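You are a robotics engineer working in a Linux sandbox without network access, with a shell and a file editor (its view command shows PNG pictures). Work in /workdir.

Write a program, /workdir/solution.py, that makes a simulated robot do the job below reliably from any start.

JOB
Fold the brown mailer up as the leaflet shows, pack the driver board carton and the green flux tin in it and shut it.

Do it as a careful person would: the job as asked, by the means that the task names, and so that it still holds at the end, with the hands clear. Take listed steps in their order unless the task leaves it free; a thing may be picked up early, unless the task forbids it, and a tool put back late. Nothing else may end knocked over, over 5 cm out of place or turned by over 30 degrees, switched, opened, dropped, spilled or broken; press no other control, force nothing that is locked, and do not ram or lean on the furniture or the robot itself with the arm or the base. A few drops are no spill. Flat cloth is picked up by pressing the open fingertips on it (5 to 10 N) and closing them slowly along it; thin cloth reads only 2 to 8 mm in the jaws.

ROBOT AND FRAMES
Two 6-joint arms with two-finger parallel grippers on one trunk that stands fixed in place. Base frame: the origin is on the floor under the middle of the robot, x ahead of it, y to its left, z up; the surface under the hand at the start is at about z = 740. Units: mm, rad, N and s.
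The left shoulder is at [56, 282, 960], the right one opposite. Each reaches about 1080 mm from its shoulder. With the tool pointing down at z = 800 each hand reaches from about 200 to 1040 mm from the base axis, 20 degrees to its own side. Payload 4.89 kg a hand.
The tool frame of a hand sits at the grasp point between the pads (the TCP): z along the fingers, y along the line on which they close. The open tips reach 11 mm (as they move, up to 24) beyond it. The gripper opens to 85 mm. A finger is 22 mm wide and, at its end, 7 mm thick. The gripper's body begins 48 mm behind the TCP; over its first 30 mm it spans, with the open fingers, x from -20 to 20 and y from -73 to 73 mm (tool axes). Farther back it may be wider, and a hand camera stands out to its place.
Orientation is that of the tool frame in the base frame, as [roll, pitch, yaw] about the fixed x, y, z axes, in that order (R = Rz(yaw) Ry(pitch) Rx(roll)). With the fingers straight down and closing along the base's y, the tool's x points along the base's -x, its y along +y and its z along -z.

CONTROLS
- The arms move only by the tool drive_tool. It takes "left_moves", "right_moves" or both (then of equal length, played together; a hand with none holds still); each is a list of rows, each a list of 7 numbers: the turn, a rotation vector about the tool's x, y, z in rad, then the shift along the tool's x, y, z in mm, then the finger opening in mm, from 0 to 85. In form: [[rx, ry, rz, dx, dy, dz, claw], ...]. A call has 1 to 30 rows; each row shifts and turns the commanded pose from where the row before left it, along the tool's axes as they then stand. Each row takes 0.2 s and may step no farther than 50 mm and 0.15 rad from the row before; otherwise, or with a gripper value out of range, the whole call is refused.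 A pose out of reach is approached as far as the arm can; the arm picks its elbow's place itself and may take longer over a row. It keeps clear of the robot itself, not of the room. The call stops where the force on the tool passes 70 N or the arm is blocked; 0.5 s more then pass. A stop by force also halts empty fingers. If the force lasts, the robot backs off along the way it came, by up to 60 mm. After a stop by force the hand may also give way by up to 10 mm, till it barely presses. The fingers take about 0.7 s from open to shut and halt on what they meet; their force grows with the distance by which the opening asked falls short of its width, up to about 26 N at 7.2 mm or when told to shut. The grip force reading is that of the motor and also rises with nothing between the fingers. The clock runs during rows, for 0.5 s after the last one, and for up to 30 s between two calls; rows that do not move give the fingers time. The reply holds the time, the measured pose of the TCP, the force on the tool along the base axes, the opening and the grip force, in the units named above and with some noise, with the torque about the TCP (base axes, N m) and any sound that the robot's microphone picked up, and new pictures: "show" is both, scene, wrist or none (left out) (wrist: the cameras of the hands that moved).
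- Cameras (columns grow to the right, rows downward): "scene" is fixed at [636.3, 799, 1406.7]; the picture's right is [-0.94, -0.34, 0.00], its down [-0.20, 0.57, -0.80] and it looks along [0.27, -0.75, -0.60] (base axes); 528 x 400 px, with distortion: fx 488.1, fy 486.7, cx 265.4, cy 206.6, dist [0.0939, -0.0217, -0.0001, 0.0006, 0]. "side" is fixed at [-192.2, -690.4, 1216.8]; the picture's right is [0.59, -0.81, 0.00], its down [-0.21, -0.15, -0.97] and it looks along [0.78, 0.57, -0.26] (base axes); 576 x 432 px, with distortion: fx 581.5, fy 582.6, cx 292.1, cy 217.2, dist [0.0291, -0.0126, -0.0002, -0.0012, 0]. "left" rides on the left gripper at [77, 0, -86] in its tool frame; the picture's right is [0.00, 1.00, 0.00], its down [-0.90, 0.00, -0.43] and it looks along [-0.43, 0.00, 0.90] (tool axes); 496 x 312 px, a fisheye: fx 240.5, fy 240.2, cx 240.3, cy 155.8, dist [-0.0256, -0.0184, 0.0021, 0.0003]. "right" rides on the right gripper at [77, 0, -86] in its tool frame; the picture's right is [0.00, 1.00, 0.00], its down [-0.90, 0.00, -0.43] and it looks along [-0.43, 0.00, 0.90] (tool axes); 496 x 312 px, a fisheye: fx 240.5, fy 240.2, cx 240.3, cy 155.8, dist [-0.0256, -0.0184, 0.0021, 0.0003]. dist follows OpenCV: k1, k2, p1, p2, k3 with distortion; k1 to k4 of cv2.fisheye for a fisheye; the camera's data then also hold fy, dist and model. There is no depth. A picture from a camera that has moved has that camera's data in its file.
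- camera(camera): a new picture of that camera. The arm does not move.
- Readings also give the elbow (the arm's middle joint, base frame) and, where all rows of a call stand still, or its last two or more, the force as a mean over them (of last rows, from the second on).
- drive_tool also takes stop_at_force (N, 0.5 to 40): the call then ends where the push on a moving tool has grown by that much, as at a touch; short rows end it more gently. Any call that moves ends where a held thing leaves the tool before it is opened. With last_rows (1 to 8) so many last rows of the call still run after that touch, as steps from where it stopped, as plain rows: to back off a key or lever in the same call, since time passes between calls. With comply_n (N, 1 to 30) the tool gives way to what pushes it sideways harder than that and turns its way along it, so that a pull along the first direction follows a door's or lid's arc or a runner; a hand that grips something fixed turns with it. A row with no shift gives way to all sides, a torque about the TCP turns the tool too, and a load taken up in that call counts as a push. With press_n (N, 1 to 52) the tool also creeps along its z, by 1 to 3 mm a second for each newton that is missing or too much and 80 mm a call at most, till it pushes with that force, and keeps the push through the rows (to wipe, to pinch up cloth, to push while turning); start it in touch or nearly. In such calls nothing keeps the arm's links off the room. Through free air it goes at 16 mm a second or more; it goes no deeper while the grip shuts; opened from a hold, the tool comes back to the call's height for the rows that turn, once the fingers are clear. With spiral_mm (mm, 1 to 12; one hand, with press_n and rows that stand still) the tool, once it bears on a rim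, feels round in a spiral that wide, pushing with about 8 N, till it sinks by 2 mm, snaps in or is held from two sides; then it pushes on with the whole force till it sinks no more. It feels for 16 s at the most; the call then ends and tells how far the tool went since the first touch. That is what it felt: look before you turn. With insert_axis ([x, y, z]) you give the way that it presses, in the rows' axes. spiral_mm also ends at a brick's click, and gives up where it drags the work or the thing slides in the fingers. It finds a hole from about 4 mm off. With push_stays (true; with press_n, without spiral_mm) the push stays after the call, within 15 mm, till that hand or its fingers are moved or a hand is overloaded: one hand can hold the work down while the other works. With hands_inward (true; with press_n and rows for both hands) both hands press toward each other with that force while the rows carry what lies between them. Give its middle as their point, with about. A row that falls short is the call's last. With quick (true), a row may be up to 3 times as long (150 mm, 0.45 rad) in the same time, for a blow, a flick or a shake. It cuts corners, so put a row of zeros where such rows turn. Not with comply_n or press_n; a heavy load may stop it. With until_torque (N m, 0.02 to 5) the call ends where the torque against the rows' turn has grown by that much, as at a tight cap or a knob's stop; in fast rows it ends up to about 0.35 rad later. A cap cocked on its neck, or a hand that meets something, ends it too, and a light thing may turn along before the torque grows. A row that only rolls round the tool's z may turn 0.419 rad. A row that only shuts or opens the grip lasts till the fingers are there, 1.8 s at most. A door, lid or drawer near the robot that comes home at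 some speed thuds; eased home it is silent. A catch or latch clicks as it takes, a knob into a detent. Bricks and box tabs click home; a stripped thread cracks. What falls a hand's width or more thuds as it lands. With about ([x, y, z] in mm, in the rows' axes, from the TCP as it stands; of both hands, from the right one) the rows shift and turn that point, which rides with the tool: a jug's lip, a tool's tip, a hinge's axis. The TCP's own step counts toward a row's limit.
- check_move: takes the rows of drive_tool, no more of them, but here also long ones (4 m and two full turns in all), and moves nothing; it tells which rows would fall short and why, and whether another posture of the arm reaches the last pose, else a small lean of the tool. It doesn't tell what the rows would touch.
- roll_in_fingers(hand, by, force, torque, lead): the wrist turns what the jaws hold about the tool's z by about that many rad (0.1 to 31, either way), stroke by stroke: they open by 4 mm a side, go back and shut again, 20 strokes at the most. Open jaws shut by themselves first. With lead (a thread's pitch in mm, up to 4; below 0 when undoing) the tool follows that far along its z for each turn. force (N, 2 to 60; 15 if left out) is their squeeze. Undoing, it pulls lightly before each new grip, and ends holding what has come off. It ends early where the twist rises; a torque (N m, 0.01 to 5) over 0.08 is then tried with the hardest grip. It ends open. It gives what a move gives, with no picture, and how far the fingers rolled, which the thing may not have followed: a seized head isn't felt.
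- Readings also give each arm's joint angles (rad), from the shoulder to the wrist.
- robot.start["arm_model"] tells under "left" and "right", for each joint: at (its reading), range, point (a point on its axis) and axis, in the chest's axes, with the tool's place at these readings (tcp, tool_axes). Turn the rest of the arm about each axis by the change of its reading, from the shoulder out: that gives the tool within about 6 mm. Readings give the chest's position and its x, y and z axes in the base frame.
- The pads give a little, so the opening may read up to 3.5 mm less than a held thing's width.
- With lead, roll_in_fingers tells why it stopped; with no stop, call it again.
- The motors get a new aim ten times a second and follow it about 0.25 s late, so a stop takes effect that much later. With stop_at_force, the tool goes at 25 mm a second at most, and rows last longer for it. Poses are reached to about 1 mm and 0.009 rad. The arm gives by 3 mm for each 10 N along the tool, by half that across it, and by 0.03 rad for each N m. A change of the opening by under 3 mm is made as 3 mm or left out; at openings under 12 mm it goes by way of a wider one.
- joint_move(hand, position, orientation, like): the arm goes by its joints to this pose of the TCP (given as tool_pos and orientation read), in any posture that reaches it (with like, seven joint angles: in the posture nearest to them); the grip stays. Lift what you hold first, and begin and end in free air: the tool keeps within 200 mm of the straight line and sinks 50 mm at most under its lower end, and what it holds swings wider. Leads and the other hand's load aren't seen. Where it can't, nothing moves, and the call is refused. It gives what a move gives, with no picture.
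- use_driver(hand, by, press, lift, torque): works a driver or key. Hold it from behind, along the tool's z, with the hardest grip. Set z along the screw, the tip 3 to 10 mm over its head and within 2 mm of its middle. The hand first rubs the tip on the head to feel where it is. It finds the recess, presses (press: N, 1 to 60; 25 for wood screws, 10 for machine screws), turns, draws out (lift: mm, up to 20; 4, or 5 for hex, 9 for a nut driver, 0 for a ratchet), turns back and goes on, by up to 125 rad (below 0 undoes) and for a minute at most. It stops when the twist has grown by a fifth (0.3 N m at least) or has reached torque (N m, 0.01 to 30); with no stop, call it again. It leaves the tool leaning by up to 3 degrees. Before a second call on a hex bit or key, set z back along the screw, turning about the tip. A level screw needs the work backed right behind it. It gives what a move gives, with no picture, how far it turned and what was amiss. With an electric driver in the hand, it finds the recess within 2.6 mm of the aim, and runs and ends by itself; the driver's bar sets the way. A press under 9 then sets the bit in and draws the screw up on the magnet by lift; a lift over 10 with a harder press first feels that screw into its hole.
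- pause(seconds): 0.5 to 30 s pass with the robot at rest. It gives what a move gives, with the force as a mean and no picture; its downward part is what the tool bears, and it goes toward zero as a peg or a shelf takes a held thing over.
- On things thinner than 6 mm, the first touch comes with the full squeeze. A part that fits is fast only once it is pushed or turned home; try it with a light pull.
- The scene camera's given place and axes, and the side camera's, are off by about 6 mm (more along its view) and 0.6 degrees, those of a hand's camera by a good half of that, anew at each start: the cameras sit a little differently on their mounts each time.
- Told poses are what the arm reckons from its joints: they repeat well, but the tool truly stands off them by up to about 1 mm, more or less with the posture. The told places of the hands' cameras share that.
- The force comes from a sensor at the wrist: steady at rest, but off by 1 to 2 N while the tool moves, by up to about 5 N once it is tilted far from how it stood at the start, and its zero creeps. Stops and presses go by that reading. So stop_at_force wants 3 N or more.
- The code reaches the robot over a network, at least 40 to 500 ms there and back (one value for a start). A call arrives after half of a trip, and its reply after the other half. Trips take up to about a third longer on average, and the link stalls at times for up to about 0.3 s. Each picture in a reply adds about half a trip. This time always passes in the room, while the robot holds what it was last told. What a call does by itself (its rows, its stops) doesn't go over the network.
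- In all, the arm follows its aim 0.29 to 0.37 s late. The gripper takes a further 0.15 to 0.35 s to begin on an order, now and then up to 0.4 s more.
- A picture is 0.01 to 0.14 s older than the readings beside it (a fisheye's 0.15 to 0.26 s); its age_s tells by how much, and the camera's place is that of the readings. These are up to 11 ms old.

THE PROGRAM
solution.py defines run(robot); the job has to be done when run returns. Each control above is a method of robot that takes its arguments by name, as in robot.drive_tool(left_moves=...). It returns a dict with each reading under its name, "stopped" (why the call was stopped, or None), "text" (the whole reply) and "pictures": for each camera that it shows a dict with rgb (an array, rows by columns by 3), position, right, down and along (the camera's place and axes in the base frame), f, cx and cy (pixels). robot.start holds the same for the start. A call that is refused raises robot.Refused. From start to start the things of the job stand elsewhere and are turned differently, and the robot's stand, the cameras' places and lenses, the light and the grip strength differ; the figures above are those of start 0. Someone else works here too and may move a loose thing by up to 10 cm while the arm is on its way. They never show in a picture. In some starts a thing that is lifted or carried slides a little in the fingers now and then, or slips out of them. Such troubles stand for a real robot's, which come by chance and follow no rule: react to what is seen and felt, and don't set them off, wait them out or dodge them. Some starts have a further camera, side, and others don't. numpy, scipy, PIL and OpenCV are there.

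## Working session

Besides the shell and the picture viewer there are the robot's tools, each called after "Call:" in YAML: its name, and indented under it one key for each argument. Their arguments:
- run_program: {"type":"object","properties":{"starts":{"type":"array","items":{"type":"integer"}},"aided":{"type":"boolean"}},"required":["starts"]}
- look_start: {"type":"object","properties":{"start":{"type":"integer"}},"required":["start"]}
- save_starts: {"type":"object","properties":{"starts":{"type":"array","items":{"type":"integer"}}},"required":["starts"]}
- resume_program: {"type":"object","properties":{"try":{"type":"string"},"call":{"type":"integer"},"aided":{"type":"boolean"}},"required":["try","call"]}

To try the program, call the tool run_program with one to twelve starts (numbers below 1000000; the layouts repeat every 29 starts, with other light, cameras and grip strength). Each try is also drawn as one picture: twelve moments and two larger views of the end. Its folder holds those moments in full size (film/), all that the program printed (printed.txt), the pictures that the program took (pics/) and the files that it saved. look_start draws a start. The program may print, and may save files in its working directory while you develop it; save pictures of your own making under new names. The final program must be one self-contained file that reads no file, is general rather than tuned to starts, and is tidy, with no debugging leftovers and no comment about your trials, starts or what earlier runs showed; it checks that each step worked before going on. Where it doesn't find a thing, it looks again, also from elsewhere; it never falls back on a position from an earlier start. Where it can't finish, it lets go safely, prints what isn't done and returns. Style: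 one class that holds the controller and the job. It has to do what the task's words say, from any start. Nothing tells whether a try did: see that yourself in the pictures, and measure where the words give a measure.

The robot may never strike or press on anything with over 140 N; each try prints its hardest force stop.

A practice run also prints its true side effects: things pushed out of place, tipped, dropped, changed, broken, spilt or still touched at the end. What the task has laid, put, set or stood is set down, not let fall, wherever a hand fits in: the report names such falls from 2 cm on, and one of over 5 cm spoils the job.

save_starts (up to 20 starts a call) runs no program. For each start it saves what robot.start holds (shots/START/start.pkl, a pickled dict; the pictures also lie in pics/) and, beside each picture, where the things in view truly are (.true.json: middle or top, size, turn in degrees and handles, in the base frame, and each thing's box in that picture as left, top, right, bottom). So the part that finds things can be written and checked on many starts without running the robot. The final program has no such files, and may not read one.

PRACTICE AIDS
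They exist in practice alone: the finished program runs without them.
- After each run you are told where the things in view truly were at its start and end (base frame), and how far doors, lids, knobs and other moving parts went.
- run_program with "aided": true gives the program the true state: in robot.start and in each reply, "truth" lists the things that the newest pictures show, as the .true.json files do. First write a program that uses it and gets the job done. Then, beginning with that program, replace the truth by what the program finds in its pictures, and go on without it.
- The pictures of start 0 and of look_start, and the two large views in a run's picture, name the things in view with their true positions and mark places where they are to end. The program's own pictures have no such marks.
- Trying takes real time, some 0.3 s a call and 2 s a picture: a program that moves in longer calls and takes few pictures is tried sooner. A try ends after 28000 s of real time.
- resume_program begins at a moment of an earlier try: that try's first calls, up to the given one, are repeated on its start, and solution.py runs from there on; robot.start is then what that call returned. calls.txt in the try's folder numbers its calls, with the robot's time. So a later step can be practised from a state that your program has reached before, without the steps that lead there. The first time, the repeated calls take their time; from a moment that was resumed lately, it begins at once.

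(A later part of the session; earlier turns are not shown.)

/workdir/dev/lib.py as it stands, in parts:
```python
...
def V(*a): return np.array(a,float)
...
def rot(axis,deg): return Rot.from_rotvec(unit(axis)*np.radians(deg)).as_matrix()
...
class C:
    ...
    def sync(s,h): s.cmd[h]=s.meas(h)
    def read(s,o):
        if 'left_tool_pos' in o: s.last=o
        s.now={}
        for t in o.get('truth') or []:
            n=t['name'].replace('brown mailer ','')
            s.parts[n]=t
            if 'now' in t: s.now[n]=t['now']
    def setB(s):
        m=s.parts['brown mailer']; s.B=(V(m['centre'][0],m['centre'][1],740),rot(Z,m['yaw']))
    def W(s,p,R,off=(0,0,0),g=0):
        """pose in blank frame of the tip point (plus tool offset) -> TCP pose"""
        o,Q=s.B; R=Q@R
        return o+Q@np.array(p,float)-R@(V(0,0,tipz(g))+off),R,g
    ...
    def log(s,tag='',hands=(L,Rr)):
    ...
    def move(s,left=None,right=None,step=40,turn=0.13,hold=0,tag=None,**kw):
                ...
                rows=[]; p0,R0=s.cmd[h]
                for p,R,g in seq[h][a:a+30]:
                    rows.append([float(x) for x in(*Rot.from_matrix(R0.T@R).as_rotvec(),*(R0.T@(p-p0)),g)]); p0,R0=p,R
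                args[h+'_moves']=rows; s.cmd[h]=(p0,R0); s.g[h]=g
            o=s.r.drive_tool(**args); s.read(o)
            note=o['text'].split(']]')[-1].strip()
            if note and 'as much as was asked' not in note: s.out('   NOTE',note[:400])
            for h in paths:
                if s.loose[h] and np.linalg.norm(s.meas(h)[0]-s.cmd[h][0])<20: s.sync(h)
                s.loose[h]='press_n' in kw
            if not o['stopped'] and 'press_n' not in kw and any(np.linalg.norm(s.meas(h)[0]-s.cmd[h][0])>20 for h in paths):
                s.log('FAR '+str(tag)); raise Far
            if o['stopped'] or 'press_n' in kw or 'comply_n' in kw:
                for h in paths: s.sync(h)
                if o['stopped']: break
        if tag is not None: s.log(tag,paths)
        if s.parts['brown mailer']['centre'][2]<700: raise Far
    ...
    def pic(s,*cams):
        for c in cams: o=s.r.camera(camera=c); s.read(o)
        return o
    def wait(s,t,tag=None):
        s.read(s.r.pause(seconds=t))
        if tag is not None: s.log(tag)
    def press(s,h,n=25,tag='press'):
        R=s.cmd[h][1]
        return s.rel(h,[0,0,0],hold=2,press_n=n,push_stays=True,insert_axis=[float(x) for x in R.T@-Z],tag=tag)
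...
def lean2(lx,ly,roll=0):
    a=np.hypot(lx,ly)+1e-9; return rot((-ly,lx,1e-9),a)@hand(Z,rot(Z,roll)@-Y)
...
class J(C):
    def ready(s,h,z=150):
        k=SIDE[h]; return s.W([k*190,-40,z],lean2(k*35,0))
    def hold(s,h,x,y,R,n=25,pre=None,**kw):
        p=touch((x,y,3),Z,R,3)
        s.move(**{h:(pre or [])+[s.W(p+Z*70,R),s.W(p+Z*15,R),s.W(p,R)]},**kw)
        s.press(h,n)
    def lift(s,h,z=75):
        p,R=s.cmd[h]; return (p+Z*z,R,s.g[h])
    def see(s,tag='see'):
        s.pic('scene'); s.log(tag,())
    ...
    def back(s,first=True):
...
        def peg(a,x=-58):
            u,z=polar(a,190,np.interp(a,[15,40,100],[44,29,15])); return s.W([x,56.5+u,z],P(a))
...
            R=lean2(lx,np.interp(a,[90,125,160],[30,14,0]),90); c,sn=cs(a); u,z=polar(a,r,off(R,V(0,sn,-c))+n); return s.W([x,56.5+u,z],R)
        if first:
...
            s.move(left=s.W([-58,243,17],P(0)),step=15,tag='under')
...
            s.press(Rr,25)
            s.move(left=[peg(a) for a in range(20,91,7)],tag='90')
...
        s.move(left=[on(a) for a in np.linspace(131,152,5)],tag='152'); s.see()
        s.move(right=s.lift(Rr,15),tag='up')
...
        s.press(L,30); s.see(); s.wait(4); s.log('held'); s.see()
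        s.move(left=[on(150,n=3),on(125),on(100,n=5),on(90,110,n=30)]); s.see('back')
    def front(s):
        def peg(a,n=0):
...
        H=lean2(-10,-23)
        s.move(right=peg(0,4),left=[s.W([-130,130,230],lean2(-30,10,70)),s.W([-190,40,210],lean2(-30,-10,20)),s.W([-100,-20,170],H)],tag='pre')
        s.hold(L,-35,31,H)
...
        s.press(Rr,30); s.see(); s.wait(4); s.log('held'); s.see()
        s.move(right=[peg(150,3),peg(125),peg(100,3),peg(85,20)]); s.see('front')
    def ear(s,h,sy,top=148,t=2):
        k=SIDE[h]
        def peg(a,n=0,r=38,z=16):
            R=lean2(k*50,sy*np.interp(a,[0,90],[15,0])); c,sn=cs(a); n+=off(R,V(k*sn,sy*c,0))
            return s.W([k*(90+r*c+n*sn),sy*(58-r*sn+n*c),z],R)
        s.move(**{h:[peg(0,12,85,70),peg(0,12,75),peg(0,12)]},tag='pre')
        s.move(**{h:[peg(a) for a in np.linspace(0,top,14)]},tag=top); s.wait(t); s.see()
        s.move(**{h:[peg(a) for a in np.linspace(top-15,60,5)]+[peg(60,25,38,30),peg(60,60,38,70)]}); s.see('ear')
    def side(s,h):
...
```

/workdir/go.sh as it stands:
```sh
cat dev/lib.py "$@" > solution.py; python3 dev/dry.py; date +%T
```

```bash
cd /workdir; python3 - <<'E'
s=open('dev/lib.py').read()
s=s.replace("s.cmd[h][0])<20: s.sync(h)","s.cmd[h][0])<35: s.sync(h)")
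s=s.replace("""        s.press(L,30); s.see(); s.wait(4); s.log('held'); s.see()
""","""        s.move(left=[on(154),on(154,n=-10)],step=5,hold=18,tag='held')
""")
s=s.replace("""        s.move(right=[peg(a) for a in np.linspace(149,152,2)],tag=152); s.see()
        s.press(Rr,30); s.see(); s.wait(4); s.log('held'); s.see()
""","""        s.move(right=[peg(154),peg(154,-10)],step=5,hold=18,tag='held'); s.see()
""")
s=s.replace("""        s.move(**{h:[peg(a) for a in np.linspace(0,top,14)]},tag=top); s.wait(t); s.see()""","""        s.move(**{h:[peg(a) for a in np.linspace(-20,top,15)]},hold=int(t*5),tag=top); s.see()""")
s=s.replace("[peg(0,12,85,70),peg(0,12,75),peg(0,12)]","[peg(-25,10,85,70),peg(-25,10,75),peg(-25,8)]")
s=s.replace("def ear(s,h,sy,top=148,t=2)","def ear(s,h,sy,top=152,t=2)")
open('dev/lib.py','w').write(s)
E
cat > dev/e3.py <<'E'
def run(robot):
    s=J(robot); s.pic('scene'); s.setB()
    s.move(left=s.lift(L,25),right=s.lift(Rr,0))
    s.front()
    s.setB(); s.hold(L,-30,0,lean2(-45,-4))
    s.move(right=[s.W([60,-120,60],lean2(20,-40)),s.W([170,-110,70],lean2(40,-20))])
    s.ear(Rr,-1); s.ear(Rr,1)
E
./go.sh dev/e3.py; tail -1 runs/018_start3/calls.txt
```

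```text
dry ok 17 calls 49 s
11:47:54
32 67.0 s drive_tool
```

```bash
cd /workdir; cat dev/lib.py; echo -------; cat dev/e3.py; echo ------; cat go.sh lg.sh; ls runs
```

```text
import numpy as np, time
from scipy.spatial.transform import Rotation as Rot
np.set_printoptions(precision=2,suppress=True,linewidth=200)
L,Rr='left','right'
def V(*a): return np.array(a,float)
def unit(v): v=np.array(v,float); return v/np.linalg.norm(v)
def rot(axis,deg): return Rot.from_rotvec(unit(axis)*np.radians(deg)).as_matrix()
X,Y,Z=np.eye(3)
def axes(z,x):
    z=unit(z); x=np.array(x,float); x=unit(x-z*(x@z)); return np.column_stack([x,np.cross(z,x),z])
def tipz(g): return np.sqrt(57.5**2-(g/2-5.7)**2)-33.0
class Far(Exception): pass
class C:
    def __init__(s,r):
        s.r=r; s.last=r.start; s.cmd={}; s.g={}
        for h in(L,Rr):
            s.sync(h); g=r.start[h+'_finger_gap']; s.g[h]=0 if g<6 else min(85,g)
        s.loose={L:True,Rr:True}; s.parts={}; s.B=None; s.read(r.start)
    def meas(s,h): return np.array(s.last[h+'_tool_pos']),Rot.from_euler('xyz',s.last[h+'_orientation']).as_matrix()
    def sync(s,h): s.cmd[h]=s.meas(h)
    def read(s,o):
        if 'left_tool_pos' in o: s.last=o
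        s.now={}
        for t in o.get('truth') or []:
            n=t['name'].replace('brown mailer ','')
            s.parts[n]=t
            if 'now' in t: s.now[n]=t['now']
    def setB(s):
        m=s.parts['brown mailer']; s.B=(V(m['centre'][0],m['centre'][1],740),rot(Z,m['yaw']))
    def W(s,p,R,off=(0,0,0),g=0):
        """pose in blank frame of the tip point (plus tool offset) -> TCP pose"""
        o,Q=s.B; R=Q@R
        return o+Q@np.array(p,float)-R@(V(0,0,tipz(g))+off),R,g
    def out(s,*a):
        with open('log.txt','a') as f: print(*a,file=f)
    def log(s,tag='',hands=(L,Rr)):
        o=s.last; m=s.parts.get('brown mailer'); t=f"[{tag}] {o['clock']:.0f}s"
        f=lambda v,k=1:'('+' '.join(f'{x:.{k}f}' for x in v)+')'
        for h in(L,Rr):
            p,R=s.meas(h); Q=s.B[1] if s.B else np.eye(3); b=s.B[0] if s.B else 0
            t+=' '+h[0].upper()
            if h in hands: t+=f(Q.T@(p+R[:,2]*tipz(o[h+'_finger_gap'])-b))+f"g{o[h+'_finger_gap']:.0f}"
            if h in hands and np.linalg.norm(p-s.cmd[h][0])>2: t+='e'+f(Q.T@(p-s.cmd[h][0]),0)
            t+='F'+f(Q.T@np.array(o[h+'_ft_force']),1 if h in hands else 0)
        if o['stopped']: t+=' STOP '+str(o['stopped'])[11:80]
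        for k in o:
            if 'sound' in k or 'heard' in k: t+=f' {k}={o[k]}'
        sh=lambda n:''.join(w[0] if w!='wing' else 'W' for w in n.split())
        if m:
            d=s.B[1].T@(V(*m['centre'])-s.B[0]); dy=(m['yaw']-np.degrees(np.arctan2(s.B[1][1,0],s.B[1][0,0]))+180)%360-180
            t+=f" |box{f(d,0)}{dy:.0f}"+(f" t{m['tilt']}" if m['tilt'] else '')+' '+' '.join(f'{sh(n)}={a:.0f}' for n,a in sorted(s.now.items()) if abs(a)>0.5)
        s.out(t)
    def move(s,left=None,right=None,step=40,turn=0.13,hold=0,tag=None,**kw):
        paths={h:(p if isinstance(p,list) else [p]) for h,p in((L,left),(Rr,right)) if p is not None}
        n=max(len(p) for p in paths.values()); seq={h:[] for h in paths}; cur={h:(*s.cmd[h],s.g[h]) for h in paths}
        for i in range(n):
            nx={h:p[min(i,len(p)-1)] for h,p in paths.items()}
            rv={h:Rot.from_matrix(cur[h][1].T@nx[h][1]).as_rotvec() for h in paths}
            k=int(max(1,*[np.ceil(max(np.linalg.norm(nx[h][0]-cur[h][0])/step,np.linalg.norm(rv[h])/turn)-1e-6) for h in paths]))
            for h in paths:
                for j in range(1,k+1):
                    seq[h].append((cur[h][0]+(nx[h][0]-cur[h][0])*j/k,cur[h][1]@Rot.from_rotvec(rv[h]*j/k).as_matrix(),nx[h][2]))
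            cur=nx
        for h in paths: seq[h]+=[seq[h][-1]]*hold
        N=len(seq[h])
        for a in range(0,N,30):
            args=dict(kw)
            if a+30<N: args.pop('show',None)
            for h in paths:
                rows=[]; p0,R0=s.cmd[h]
                for p,R,g in seq[h][a:a+30]:
                    rows.append([float(x) for x in(*Rot.from_matrix(R0.T@R).as_rotvec(),*(R0.T@(p-p0)),g)]); p0,R0=p,R
                args[h+'_moves']=rows; s.cmd[h]=(p0,R0); s.g[h]=g
            o=s.r.drive_tool(**args); s.read(o)
            note=o['text'].split(']]')[-1].strip()
            if note and 'as much as was asked' not in note: s.out('   NOTE',note[:400])
            for h in paths:
                if s.loose[h] and np.linalg.norm(s.meas(h)[0]-s.cmd[h][0])<35: s.sync(h)
                s.loose[h]='press_n' in kw
            if not o['stopped'] and 'press_n' not in kw and any(np.linalg.norm(s.meas(h)[0]-s.cmd[h][0])>20 for h in paths):
                s.log('FAR '+str(tag)); raise Far
            if o['stopped'] or 'press_n' in kw or 'comply_n' in kw:
                for h in paths: s.sync(h)
                if o['stopped']: break
        if tag is not None: s.log(tag,paths)
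        if s.parts['brown mailer']['centre'][2]<700: raise Far
        return o
    def rel(s,h,d,g=None,**kw):
        p,R=s.cmd[h]; return s.move(**{h:(p+s.B[1]@np.array(d,float),R,s.g[h] if g is None else g)},**kw)
    def pic(s,*cams):
        for c in cams: o=s.r.camera(camera=c); s.read(o)
        return o
    def wait(s,t,tag=None):
        s.read(s.r.pause(seconds=t))
        if tag is not None: s.log(tag)
    def press(s,h,n=25,tag='press'):
        R=s.cmd[h][1]
        return s.rel(h,[0,0,0],hold=2,press_n=n,push_stays=True,insert_axis=[float(x) for x in R.T@-Z],tag=tag)
def cs(a): return np.cos(np.radians(a)),np.sin(np.radians(a))
def lean(out,a,cam=1):
    """hand leaning toward 'out' by a degrees; cam=1: camera on the out side"""
    out=V(*out,0); c,s=cs(a)
    return axes(-out*s-Z*c,cam*(out*c-Z*s))
TIP=np.array([[sx*11,sy*7.5,0] for sx in(-1,1) for sy in(-1,1)]+[[sx*10,sy*13,-6] for sx in(-1,1) for sy in(-1,1)],float)
def hand(d,cam):
    """d: from tip to wrist; cam: side on which the camera stands"""
    return axes(-unit(d),cam)
def tilt(out,a): 
    c,s=cs(a); return unit(V(*out,0))*s+Z*c
def touch(p,n,R,gap=1.5):
    """tip centre when the tip rests on the plane through p with normal n"""
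    return V(*p)+n*(gap+np.max(-(TIP@R.T)@n))
SIDE={L:-1,Rr:1}
OTHER={L:Rr,Rr:L}
def az(a,lean_): return tilt(cs(a),lean_)
def polar(th,r,n):
    c,s=cs(th); return r*c+n*s,1.5+r*s-n*c
def lean2(lx,ly,roll=0):
    a=np.hypot(lx,ly)+1e-9; return rot((-ly,lx,1e-9),a)@hand(Z,rot(Z,roll)@-Y)
def off(R,n): return np.max(-(TIP@R.T)@n)+1.5
class J(C):
    def ready(s,h,z=150):
        k=SIDE[h]; return s.W([k*190,-40,z],lean2(k*35,0))
    def hold(s,h,x,y,R,n=25,pre=None,**kw):
        p=touch((x,y,3),Z,R,3)
        s.move(**{h:(pre or [])+[s.W(p+Z*70,R),s.W(p+Z*15,R),s.W(p,R)]},**kw)
        s.press(h,n)
    def lift(s,h,z=75):
        p,R=s.cmd[h]; return (p+Z*z,R,s.g[h])
    def see(s,tag='see'):
        s.pic('scene'); s.log(tag,())
    def slide(s,h,dy):
        R=s.cmd[h][1]
        s.rel(h,[0,dy,0],step=5,hold=1,press_n=15,push_stays=True,insert_axis=[float(x) for x in R.T@-Z],tag='slide')
    def back(s,first=True):
        S=hand(az(-73,66),-Z); P=lambda a:hand(az(180,55),V(0,*cs(min(a*1.2,90))))
        def peg(a,x=-58):
            u,z=polar(a,190,np.interp(a,[15,40,100],[44,29,15])); return s.W([x,56.5+u,z],P(a))
        def on(a,r=44,x=35,lx=-18,n=0):
            R=lean2(lx,np.interp(a,[90,125,160],[30,14,0]),90); c,sn=cs(a); u,z=polar(a,r,off(R,V(0,sn,-c))+n); return s.W([x,56.5+u,z],R)
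        if first:
            s.move(left=[s.W([-150,150,120],lean2(-35,0,80)),s.W([-105,243,70],P(0)),s.W([-100,243,17],P(0))],right=[s.W([110,-140,150],hand(az(-60,35),-Y)),s.W([30,-95,60],S),s.W([30,-95,16],S)],tag='pre')
            s.move(right=s.W([30,-95,-7],S),step=6,tag='seesaw')
            s.move(left=s.W([-58,243,17],P(0)),step=15,tag='under')
            s.move(right=[s.W([30,-95,25],S),s.W([76,-23,45],S),s.W(touch((76,-23,3),Z,S,3),S)],step=14)
            s.press(Rr,25)
            s.move(left=[peg(a) for a in range(20,91,7)],tag='90')
        s.move(left=[peg(a) for a in np.linspace(97,132,5)]+[on(130,150,-30,-28),on(128,100,0,-20),on(126)],step=25,tag='slid')
        s.move(left=[on(a) for a in np.linspace(131,152,5)],tag='152'); s.see()
        s.move(right=s.lift(Rr,15),tag='up')
        s.move(right=[s.W([110,-135,35],S),s.W([40,-140,-20],lean2(5,-65))],tag='out')
        s.move(left=[on(154),on(154,n=-10)],step=5,hold=18,tag='held')
        s.move(left=[on(150,n=3),on(125),on(100,n=5),on(90,110,n=30)]); s.see('back')
    def front(s):
        def peg(a,n=0):
            R=lean2(np.interp(a,[60,150],[5,20]),np.interp(a,[0,60,150],[-65,-58,-5])); c,sn=cs(a)
            u,z=polar(a,42,off(R,V(0,-sn,-c))+n+np.interp(a,[0,30],[8,0])); return s.W([40,-56.5-u,z],R)
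        H=lean2(-10,-23)
        s.move(right=peg(0,4),left=[s.W([-130,130,230],lean2(-30,10,70)),s.W([-190,40,210],lean2(-30,-10,20)),s.W([-100,-20,170],H)],tag='pre')
        s.hold(L,-35,31,H)
        s.move(right=[peg(a) for a in np.linspace(5,146,17)],tag=146); s.see()
        s.move(left=[s.W([-42,8,75],H),s.W([-110,-10,150],lean2(-35,-10))])
        s.move(right=[peg(154),peg(154,-10)],step=5,hold=18,tag='held'); s.see()
        s.move(right=[peg(150,3),peg(125),peg(100,3),peg(85,20)]); s.see('front')
    def ear(s,h,sy,top=152,t=2):
        k=SIDE[h]
        def peg(a,n=0,r=38,z=16):
            R=lean2(k*50,sy*np.interp(a,[0,90],[15,0])); c,sn=cs(a); n+=off(R,V(k*sn,sy*c,0))
            return s.W([k*(90+r*c+n*sn),sy*(58-r*sn+n*c),z],R)
        s.move(**{h:[peg(-25,10,85,70),peg(-25,10,75),peg(-25,8)]},tag='pre')
        s.move(**{h:[peg(a) for a in np.linspace(-20,top,15)]},hold=int(t*5),tag=top); s.see()
        s.move(**{h:[peg(a) for a in np.linspace(top-15,60,5)]+[peg(60,25,38,30),peg(60,60,38,70)]}); s.see('ear')
    def side(s,h):
        k=SIDE[h]
        def up(a,n=0,y=-38,r=106):
            R=lean2(k*np.interp(a,[0,45,95],[58,55,30]),-5,k*np.interp(a,[35,95],[0,90])); c,sn=cs(a)
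            u,z=polar(a,r,off(R,V(k*sn,0,-c))+n+np.interp(a,[0,40],[9,0])); return s.W([k*(93+u),y,z],R)
        def over(a,n=0):
            R=lean2(k*np.interp(a,[0,90,150,180],[30,15,0,-12]),-3,k*90); c,sn=cs(a); n+=off(R,V(k*c,0,sn)); r=np.interp(a,[0,90],[48,42])
            return s.W([k*(np.interp(a,[0,90,180],[93,89,86.1])-r*sn+n*c),np.interp(a,[0,120],[-36,-22]),59.7+r*c+n*sn],R)
        p,R,g=up(0,5,-45,145)
        s.move(**{h:[(p+Z*90,R,g),(p,R,g)]},tag='pre')
        s.move(**{h:[up(0,5)]+[up(a) for a in np.linspace(0,60,8)]},step=20); s.see('60')
        s.move(**{h:[up(a) for a in np.linspace(66,90,5)]},tag='90'); s.see()
        s.move(**{h:[over(a) for a in np.linspace(10,90,9)]},step=15,tag='r90'); s.see()
        s.move(**{h:[over(a) for a in np.linspace(100,140,5)]},tag='r140'); s.see()
        s.move(**{h:[over(a) for a in np.linspace(148,180,5)]},tag='r180'); s.see()
        s.move(**{h:over(180,-4)},step=2,tag='click'); s.see()
        s.move(**{h:[over(180,15)]},step=5,tag='off'); s.see()
-------
def run(robot):
    s=J(robot); s.pic('scene'); s.setB()
    s.move(left=s.lift(L,25),right=s.lift(Rr,0))
    s.front()
    s.setB(); s.hold(L,-30,0,lean2(-45,-4))
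    s.move(right=[s.W([60,-120,60],lean2(20,-40)),s.W([170,-110,70],lean2(40,-20))])
    s.ear(Rr,-1); s.ear(Rr,1)
------
cat dev/lib.py "$@" > solution.py; python3 dev/dry.py; date +%T
date +%T; d=$(ls -d runs/*|tail -1); echo $d; cat $d/log.txt
003_start3
004_start3
005_start3
006_start3
007_start3
008_start3
009_start3
010_start3
011_start3
012_start3
013_start3
014_start3
015_start3
016_start3
017_start3
018_start3
```

```bash
cd /workdir; cat dev/geo.py; echo -------; cat dev/dry.py; echo ------; cat dev/kin.py; echo -----; cat tmp/cam.py
```

```text
import numpy as np,sys
sys.path.insert(0,'/workdir/dev')
from lib import *
from kin import ARM
def mir(P,sx=1,sy=1): return np.array(P,float)*[sx,sy]
def rect(x0,x1,y0,y1): return np.array([[x0,y0],[x1,y0],[x1,y1],[x0,y1]],float)
EAR=[[90,60],[143,60],[143,97],[118,113],[90,113]]
WING=[[82+49*np.sin(a),167-49*np.cos(a)] for a in np.linspace(0,np.pi/2,6)]+[[131,202],[82,218]]
PAN={'base':(None,None,None,rect(-93,93,-56.5,56.5)),
 'fw':('base',(0,-56.5),-X,rect(-90,90,-114.5,-56.5)),'bw':('base',(0,56.5),X,rect(-90,90,56.5,114.5)),
 'l':('bw',(0,114.5),X,rect(-82,82,114.5,224)),'tf':('l',(0,224),X,np.array([[-78,224],[78,224],[78,264],[64,278],[-64,278],[-78,264]],float))}
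for c,k in(('l',-1),('r',1)):
    a=-k*Y
    PAN[c+'fe']=('fw',(k*90,0),a,mir(EAR,k,-1)); PAN[c+'be']=('bw',(k*90,0),a,mir(EAR,k,1)); PAN[c+'lW']=('l',(k*82,0),a,mir(WING,k))
    PAN[c+'ow']=('base',(k*93,0),a,mir(rect(93,151.2,-57.5,57.5),k)); PAN[c+'wt']=(c+'ow',(k*151.2,0),a,mir(rect(151.2,158.1,-56,56),k))
    PAN[c+'iw']=(c+'wt',(k*158.1,0),a,mir([[158.1,-54],[217,-51],[217,51],[158.1,54]],k))
def frames(ang):
    T={'base':(np.eye(3),V(0,0,1.5))}
    for n,(p,h,a,P) in PAN.items():
        if p:
            R,t=T[p]; Q=rot(a,ang.get(n,0)); h=V(*h,0); T[n]=(R@Q,t+R@(h-Q@h))
    return T
def pdist(pts,P):
    """signed distance of points (panel coords) to the prism"""
    q=pts[:,:2]; A=P; B=np.roll(P,-1,0); e=B-A
    s=np.sign(np.sum(A[:,0]*B[:,1]-A[:,1]*B[:,0]))
    d=q[:,None]-A; t=np.clip((d*e).sum(-1)/(e*e).sum(-1),0,1)
    dd=np.linalg.norm(d-t[...,None]*e,axis=-1).min(1)
    ins=((e[:,0]*d[...,1]-e[:,1]*d[...,0])*s>=0).all(1); dd=np.where(ins,-dd,dd); dz=np.abs(pts[:,2])-1.5
    return np.where((dd<0)&(dz<0),np.maximum(dd,dz),np.hypot(np.maximum(dd,0),np.maximum(dz,0)))
def box(x0,x1,y0,y1,z0,z1,h=4):
    f=lambda a,b:np.linspace(a,b,max(2,int(abs(b-a)/h)+1)); G=np.stack(np.meshgrid(f(x0,x1),f(y0,y1),f(z0,z1),indexing='ij'),-1)
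    m=np.ones(G.shape[:3],bool); m[1:-1,1:-1,1:-1]=False; return G[m]
_c={}
def cloud(g):
    g=round(g)
    if g in _c: return _c[g]
    t=tipz(g); o={}
    for s,n in((1,'+'),(-1,'-')):
        f=[box(-11,11,g/2,g/2+7.5,t-37.5,t,2.5),box(-10,10,g/2+7,g/2+13,t-37,t-6,2.5)]
        o['pad'+n]=np.vstack(f)*[1,s,1]
        k=[]; w=62+11*g/85
        for z in np.arange(-78,t-33,4.):
            yo=np.interp(z,[-78,-65,t-45,t-33],[w-8,w,g/2+27,g/2+13]); yi=np.interp(z,[-60,t-45],[8,g/2+2])
            k.append(box(-19,19,yi,yo,z,z+.1) if z<t-42 else box(-13,13,yi,yo,z,z+.1))
        o['link'+n]=np.vstack(k)*[1,s,1]
    a=np.linspace(0,2*np.pi,40); cyl=lambda r,z0,z1:np.array([[r*np.cos(u),r*np.sin(u),z] for u in a for z in np.arange(z0,z1+.1,6)])
    o['body']=np.vstack([box(-20,20,-40,40,-95,-46),cyl(38,-140,-80),box(-54,-30,-17,17,-122,-75)])
    o['cam']=np.vstack([box(63,99,-22,22,-115,-76),box(30,65,-15,15,-125,-105)])
    o['wrist']=cyl(42,-290,-140)
    _c[g]=o; return o
def tcp(p,R,g=0,off=(0,0,0)): return np.array(p,float)-R@(V(0,0,tipz(g))+off),R,g
def clear(pose,ang,E=32,lim=12,other=None):
    p,R,g=pose; T=frames(ang); out=[]
    for part,c in cloud(g).items():
        w=c@R.T+p
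        for n,(Q,t) in T.items():
            d=pdist((w-t)@Q,PAN[n][3]).min()
            if d<lim: out.append((d,part,n))
        dy=-E-w[:,1]; dz=w[:,2]; d=np.where((dy<0)&(dz<0),np.maximum(dy,dz),np.hypot(np.maximum(dy,0),np.maximum(dz,0))).min()
        if d<lim: out.append((d,part,'TABLE'))
    if other is not None:
        from scipy.spatial import cKDTree
        a=np.vstack(list(cloud(g).values()))@R.T+p; b=np.vstack(list(cloud(other[2]).values()))@other[1].T+other[0]
        d=cKDTree(a[::3]).query(b[::3])[0].min()
        if d<60: out.append((d,'','HAND'))
    best={}
    for d,part,n in sorted(out):
        best.setdefault((part[:3]=='pad',n),(d,part,n))
    return ' '.join(f'{part}/{n}:{d:.0f}' for d,part,n in best.values())
def reach(h,poses,c=(672,180),q=None):
    Q=rot(Z,-90); out=[]
    for p,R,g in poses:
        q,e=ARM[h].ik(V(*c,740)+Q@p,Q@R,q,150); out.append((round(e,1),np.round(q,2)))
    return out
def gap(pose,ang,name):
    p,R,g=pose; Q,t=frames(ang)[name]; w=np.vstack(list(cloud(g).values()))@R.T+p
    return pdist((w-t)@Q,PAN[name][3]).min()
def margin(pose,states,skip=(),E=42,sub=2):
    p,R,g=pose; C=cloud(g); m=(99,'')
    pads=np.vstack([C['pad+'],C['pad-']])[::sub]@R.T+p; rest=np.vstack([c for k,c in C.items() if k[:3]!='pad'])[::sub]@R.T+p
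    for ang in states:
        for n,(Q,t) in frames(ang).items():
            for w,k in((rest,'rest'),(pads,'pad')):
                if k=='pad' and n in skip: continue
                q=(w-t)@Q; q=q[np.abs(q[:,2])<m[0]+2]
                if len(q):
                    d=pdist(q,PAN[n][3]).min()
                    if d<m[0]: m=(round(d,1),k+'/'+n)
    dy=-E-rest[:,1]; dz=rest[:,2]; d=np.where((dy<0)&(dz<0),np.maximum(dy,dz),np.hypot(np.maximum(dy,0),np.maximum(dz,0))).min()
    return min(m,(round(d,1),'table'))
def ori(a,ln,roll):
    """roll 0: camera toward the robot"""
    R=hand(az(a,ln),-Y if abs(cs(a)[1])*cs(ln)[1]<0.9 else -Z); return R@rot(Z,roll)
def handgap(a,b):
    from scipy.spatial import cKDTree
    A=np.vstack(list(cloud(a[2]).values()))[::4]@a[1].T+a[0]; B=np.vstack(list(cloud(b[2]).values()))[::4]@b[1].T+b[0]
    return round(cKDTree(A).query(B)[0].min())
def place(f,ang,name,R,g=0,n0=45):
    for n in np.arange(n0,0,-1.):
        P=tcp(f(n),R,g)
        if gap(P,ang,name)<0.5: break
    return P,n
def search(f,bounds,n=400,top=5,seed=0):
    rg=np.random.default_rng(seed); b=np.array(bounds,float); res=[]
    for i in range(n):
        if i<n//2: x=rg.uniform(b[:,0],b[:,1])
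        else:
            res.sort(key=lambda r:-r[0][0]); x=np.clip(res[rg.integers(6)][1]+rg.normal(size=len(b))*(b[:,1]-b[:,0])*0.07,b[:,0],b[:,1])
        res.append((f(*x),x))
    res.sort(key=lambda r:-r[0][0])
    for r,x in res[:top]: print('  ',[float(v) if not isinstance(v,str) else v for v in r],np.round(x))
-------
"""dry run of solution.py: follows the rows with IK, flags rows out of reach"""
import sys,runpy,numpy as np,os
sys.path.insert(0,'/workdir/dev')
from kin import ARM
from scipy.spatial.transform import Rotation as Rot
c=[float(x) for x in sys.argv[1:3]] or [682,185]
class Fake:
    class Refused(Exception): pass
    def __init__(s):
        s.q={h:ARM[h].at.copy() for h in ARM}; s.P={h:ARM[h].fk(s.q[h])[:2] for h in ARM}; s.g={h:85. for h in ARM}; s.t=0; s.n=0; s.start=s.o()
    def o(s):
        o=dict(stopped=None,text='',clock=s.t,pictures={},truth=[dict(name='brown mailer',centre=[*c,741],yaw=-90,tilt=0),dict(name='driver board carton',centre=[734,-98,748],yaw=-85),dict(name='green flux tin',centre=[921,-22,748],yaw=0)])
        for h in ARM:
            o[h+'_tool_pos']=s.P[h][0]; o[h+'_orientation']=Rot.from_matrix(s.P[h][1]).as_euler('xyz'); o[h+'_finger_gap']=s.g[h]; o[h+'_ft_force']=[0,0,0]; o[h+'_moment']=[0,0,0]; o[h+'_grasp_force']=0
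        return o
    def drive_tool(s,**kw):
        s.n+=1
        for h in ARM:
            bad=None; sing=9
            for i,r in enumerate(kw.get(h+'_moves') or []):
                assert np.linalg.norm(r[:3])<=0.1501 or np.linalg.norm(r[:2])<1e-6,r; assert np.linalg.norm(r[3:6])<=50
                p,R=s.P[h]; s.P[h]=(p+R@r[3:6],R@Rot.from_rotvec(r[:3]).as_matrix()); s.g[h]=r[6]
                s.q[h],e=ARM[h].ik(*s.P[h],s.q[h]); sing=min(sing,abs(np.sin(s.q[h][4])),abs(np.sin(s.q[h][2])))
                if e>2 and not bad: bad=(i,round(e),s.q[h].round(2),s.P[h][0].round())
            if bad or sing<0.3:
                f=sys._getframe(1); w=[]
                while f: w.append(f'{f.f_code.co_name}:{f.f_lineno}'); f=f.f_back
                print('call',s.n,h,'BAD' if bad else 'sing',bad or round(sing,2),w[1:3])
        s.t+=0.2*len(kw.get('left_moves') or kw.get('right_moves'))+0.7
        return s.o()
    def camera(s,**kw): return s.o()
    def pause(s,seconds): s.t+=seconds; return s.o()
os.chdir('/tmp'); r=Fake(); runpy.run_path('/workdir/solution.py')['run'](r); np.set_printoptions(precision=2); print('dry ok',r.n,'calls',round(r.t),'s')
------
import numpy as np,pickle
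from scipy.spatial.transform import Rotation as Rot
class Arm:
    def __init__(s,m):
        k=[0,1,3,4,5,6]
        s.at=np.array(m['at'])[k]; s.rng=np.array(m['range'])[k]; s.pt=np.array(m['point'])[k]+[0,0,960]; s.ax=np.array(m['axis'])[k]
        s.ax/=np.linalg.norm(s.ax,axis=1)[:,None]
        s.tcp=np.array(m['tcp'])+[0,0,960]; s.R=Rot.from_matrix(np.array(m['tool_axes']).T).as_matrix()
    def fk(s,q):
        R=np.eye(3); t=np.zeros(3); P=[];A=[]
        for i in range(6):
            P.append(R@s.pt[i]+t); A.append(R@s.ax[i])
            Q=Rot.from_rotvec(s.ax[i]*(q[i]-s.at[i])).as_matrix()
            t=R@(s.pt[i]-Q@s.pt[i])+t; R=R@Q
        return R@s.tcp+t,R@s.R,np.array(P),np.array(A)
    def ik(s,p,R,q=None,n=60):
        q=(s.at if q is None else q).copy()
        for _ in range(n):
            t,Q,P,A=s.fk(q); e=np.r_[p-t,200*Rot.from_matrix(R@Q.T).as_rotvec()]
            if np.linalg.norm(e)<0.05: break
            J=np.c_[np.cross(A,t-P),200*A].T
            d=J.T@np.linalg.solve(J@J.T+100*np.eye(6),e); q=q+d*min(1,0.3/np.abs(d).max())
            q=np.clip(q,s.rng[:,0],s.rng[:,1])
        return q,np.linalg.norm(e)
st=pickle.load(open('/workdir/shots/0/start.pkl','rb'))
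ARM={h:Arm(st['arm_model'][h]) for h in('left','right')}
-----
import json,numpy as np,cv2
from PIL import Image
def load(base):
    c=json.load(open(base+'.json')); c['rgb']=np.array(Image.open(base+'.png').convert('RGB'))
    for k in('position','right','down','along','dist'): c[k]=np.array(c[k],float)
    return c
def project(c,P):
    d=np.asarray(P,float)-c['position']; x,y,z=d@c['right'],d@c['down'],d@c['along']; k=c['dist']
    if c['model']=='fisheye':
        r=np.hypot(x,y)+1e-9; t=np.arctan2(r,z); t2=t*t
        s=t*(1+t2*(k[0]+t2*(k[1]+t2*(k[2]+t2*k[3]))))/r; u,v=x*s,y*s
    else:
        z=np.maximum(z,1e-3);x,y=x/z,y/z; r2=x*x+y*y; s=1+r2*(k[0]+r2*(k[1]+r2*k[4]))
        u=x*s+2*k[2]*x*y+k[3]*(r2+2*x*x); v=y*s+k[2]*(r2+2*y*y)+2*k[3]*x*y
    return np.stack([u*c['f']+c['cx'],v*c['fy']+c['cy']],-1)
def plane(c,o,ex,ey,xs,ys):
    X,Y=np.meshgrid(xs,ys); P=np.array(o)+X[...,None]*np.array(ex)+Y[...,None]*np.array(ey)
    uv=project(c,P).astype(np.float32)
    return cv2.remap(c['rgb'],uv[...,0],uv[...,1],cv2.INTER_CUBIC)
```

Call:
resume_program:
  try: "018_start3"
  call: 32
  aided: true

```text
start 3: the program ran to its end; ended at 120 s after 25 calls; force stops 0; side effects: mailer is still touched; picture: runs/019_start3/film.png
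truly, at the start (base frame, mm): brown mailer middle [785.0, 204.0, 741.0], turned -89.0 degrees; driver board carton middle [734.0, -98.0, 748.0], turned -85.0 degrees; brown mailer inside top [789.0, 204.0, 743.0], turned -89.0 degrees; green flux tin middle [921.0, -22.0, 748.0], turned -5.0 degrees; duster middle [749.0, -226.0, 757.0], its own corners [[815.0, -136.0, 741.0], [849.0, -231.0, 746.0], [680.0, -238.0, 749.0], [695.0, -149.0, 741.0]], 25% lying open; brown mailer left front ear middle [699.0, 318.0, 741.0], turned to -0.0 degrees (shut 90.0, open 0.0); brown mailer front wall middle [699.0, 204.0, 741.0], turned to 0.0 degrees (shut 90.0, open 0.0); brown mailer left outer wall middle [783.0, 327.0, 741.0], turned to -0.0 degrees (shut 90.0, open 0.0); brown mailer left wall top middle [783.0, 359.0, 741.0], turned to 0.0 degrees (shut 90.0, open 0.0); brown mailer left inner wall middle [783.0, 391.0, 741.0], turned to 0.0 degrees (shut 90.0, open 0.0); brown mailer right inner wall middle [787.0, 18.0, 741.0], turned to 0.0 degrees (shut 90.0, open 0.0); brown mailer right front ear middle [702.0, 89.0, 741.0], turned to -0.0 degrees (shut 90.0, open 0.0); brown mailer right wall top middle [786.0, 50.0, 741.0], turned to 0.0 degrees (shut 90.0, open 0.0); green wax stick middle [940.0, -190.0, 775.0], turned -90.0 degrees; brown mailer left back ear middle [868.0, 320.0, 741.0], turned to 0.0 degrees (shut 90.0, open 0.0); blue polishing block middle [940.0, -260.0, 766.0], turned -90.0 degrees
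truly, at the end (base frame, mm): brown mailer middle [703.0, 185.0, 741.0], turned -84.0 degrees; driver board carton middle [734.0, -98.0, 748.0], turned -85.0 degrees; brown mailer inside top [707.0, 185.0, 743.0], turned -84.0 degrees; green flux tin middle [921.0, -22.0, 748.0], turned -5.0 degrees; brown mailer front wall middle [642.0, 178.0, 770.0], turned to 80.6 degrees (shut 90.0, open 0.0); brown mailer back wall middle [762.0, 191.0, 770.0], turned to 83.8 degrees (shut 90.0, open 0.0); brown mailer left outer wall middle [690.0, 306.0, 741.0], turned to 0.0 degrees (shut 90.0, open 0.0); brown mailer left front ear middle [628.0, 292.0, 768.0], turned to -6.0 degrees (shut 90.0, open 0.0); brown mailer right lid wing middle [782.0, 89.0, 855.0], turned to 0.2 degrees (shut 90.0, open 0.0); brown mailer left back ear middle [759.0, 304.0, 768.0], turned to -20.5 degrees (shut 90.0, open 0.0); brown mailer right inner wall middle [722.0, -1.0, 742.0], turned to 0.0 degrees (shut 90.0, open 0.0); brown mailer right wall top middle [719.0, 31.0, 742.0], turned to 0.0 degrees (shut 90.0, open 0.0); brown mailer left wall top middle [687.0, 339.0, 742.0], turned to 0.0 degrees (shut 90.0, open 0.0); brown mailer right back ear middle [747.0, 95.0, 772.0], turned to 81.9 degrees (shut 90.0, open 0.0); brown mailer right outer wall middle [716.0, 63.0, 742.0], turned to 0.0 degrees (shut 90.0, open 0.0); brown mailer lid middle [771.0, 192.0, 854.0], turned to 0.4 degrees (shut 90.0, open 0.0)
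truly, parts that move: brown mailer left front ear turns from 90 (shut) to 0 (open) degrees: -0 at the start, -20.3 to -0 on the way, -6 at the end; brown mailer front wall turns from 90 (shut) to 0 (open) degrees: 0 at the start, -2.4 to 145.6 on the way, 80.6 at the end; brown mailer left outer wall turns from 90 (shut) to 0 (open) degrees: -0 at the start, -0 to 0.2 on the way, 0 at the end; brown mailer left wall top turns from 90 (shut) to 0 (open) degrees: 0 at the start, -0.1 to 0 on the way, 0 at the end; brown mailer left inner wall turns from 90 (shut) to 0 (open) degrees: 0 at the start, 0 to 0 on the way, 0 at the end; brown mailer right inner wall turns from 90 (shut) to 0 (open) degrees: 0 at the start, 0 to 0 on the way, 0 at the end; brown mailer right front ear turns from 90 (shut) to 0 (open) degrees: -0 at the start, -20.3 to 148.5 on the way, 82.6 at the end; brown mailer right wall top turns from 90 (shut) to 0 (open) degrees: 0 at the start, -0.1 to 0 on the way, 0 at the end
```

```bash
cd /workdir; ./lg.sh
```

```text
11:54:38
runs/019_start3
[pre] 73s L(-100.3 -20.0 170.6)g0F(-1.4 0.2 0.9) R(40.5 -99.2 -24.9)g0F(0.1 -3.4 -2.2) |box(0 0 1)0 bw=90 fw=-1 lbe=-21 tf=1
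[press] 77s L(-35.0 30.9 6.6)g0F(-1.6 -3.4 19.1) RF(0 -4 -2) |box(0 0 1)0 bw=89 fw=-1 lbe=-21 rbe=-21
[146] 81s LF(-0 -0 25) R(40.2 -28.4 35.6)g0e(0 -2 3)F(-1.7 -5.5 2.3) |box(1 3 1)1 bw=87 fw=136 lbe=-21 lfe=-3 rbe=-21 rfe=-3
[see] 81s LF(-0 -0 25) RF(-2 -6 2) |box(1 3 1)1 bw=87 fw=137 lbe=-21 lfe=-4 rbe=-21 rfe=-4
[held] 89s LF(1 2 0) R(39.9 -17.0 26.6)g0e(0 1 9)F(-1.7 -1.8 11.1) |box(1 12 1)3 bw=86 fw=146 lbe=-21 lfe=-20 rbe=-20 rfe=-20
[see] 89s LF(1 2 0) RF(-2 -2 11) |box(1 12 1)3 bw=86 fw=146 lbe=-21 lfe=-20 rbe=-20 rfe=-20
[front] 92s LF(1 2 0) RF(-0 -2 -1) |box(0 24 1)6 fw=85 lbe=-21 lfe=-6 rfe=-6 tf=1
[press] 95s L(-29.7 -0.5 6.1)g0F(1.9 -2.1 21.9) RF(-1 -2 -1) |box(0 1 1)0 bw=85 fw=84 lbe=-21 lfe=-6 rbe=-20 rfe=-6
[pre] 100s LF(3 -3 25) R(114.4 -97.2 15.8)g0F(-2.2 0.3 -1.7) |box(0 1 1)0 bw=85 fw=84 lbe=-20 lfe=-6 rfe=-6
[152] 106s LF(2 -2 24) R(63.7 -28.5 15.6)g0F(-1.6 2.3 -0.7) |box(0 1 1)0 bw=85 fw=82 lbe=-20 lfe=-6 rbe=-20 rfe=148
[see] 106s LF(2 -2 24) RF(-2 2 -1) |box(0 1 1)0 bw=85 fw=82 lbe=-20 lfe=-6 rbe=-20 rfe=148
[ear] 109s LF(2 -1 24) RF(-2 2 -1) |box(-1 1 1)0 bw=85 fw=81 lbe=-20 lfe=-6 rfe=83
[pre] 112s LF(2 -1 24) R(115.5 95.4 16.1)g0F(-2.8 1.7 -1.8) |box(-1 1 1)0 bw=85 fw=81 lbe=-20 lfe=-6 rbe=-20
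[152] 118s LF(2 -1 24) R(63.5 27.5 16.0)g0F(-2.8 0.5 -1.1) |box(-1 1 1)0 bw=85 fw=81 lbe=-20 lfe=-6 rbe=147 rfe=83
[see] 118s LF(2 -1 24) RF(-3 0 -1) |box(-1 1 1)0 bw=85 fw=81 lbe=-20 lfe=-6 rbe=147 rfe=83
[ear] 120s LF(2 -1 24) RF(-3 1 -2) |box(-1 1 1)0 bw=84 fw=81 lbe=-20 lfe=-6 rbe=82
```

```bash
cd /workdir; tail -3 runs/019_start3/calls.txt | cut -c1-200; cat > dev/e4.py <<'E'
def run(robot):
    s=J(robot); s.pic('scene'); s.setB()
    R=lean2(-15,0,-90)
    s.move(left=[s.W([-60,-5,50],lean2(-45,-4)),s.W([-60,-40,110],lean2(-25,-4,-30))],right=s.ready(Rr))
    s.move(left=[s.W([-30,-60,90],R,g=50),s.W([-30,-60,30],R,g=50)],tag='around')
    s.move(left=s.W([-30,-58,30],R,g=0),hold=4,tag='pinch'); s.see()
    s.B=(V(660,185,740),rot(Z,-90))
    s.move(left=s.W([-30,-56.5,30],R,g=0),step=12,tag='placed'); s.see()
    s.move(left=s.W([-30,-56.5,30],R,g=30),hold=2,tag='open')
    s.move(left=[s.W([-30,-56.5,90],R,g=30),s.W([-60,-30,120],lean2(-30,-4,-30))]); s.see(); s.setB()
    s.hold(L,-30,0,lean2(-45,-4))
    s.side(Rr)
E
./go.sh dev/e4.py
```

```text
55 117.6 s camera
56 120.2 s drive_tool
57 120.3 s camera
dry ok 16 calls 33 s
11:56:11
```

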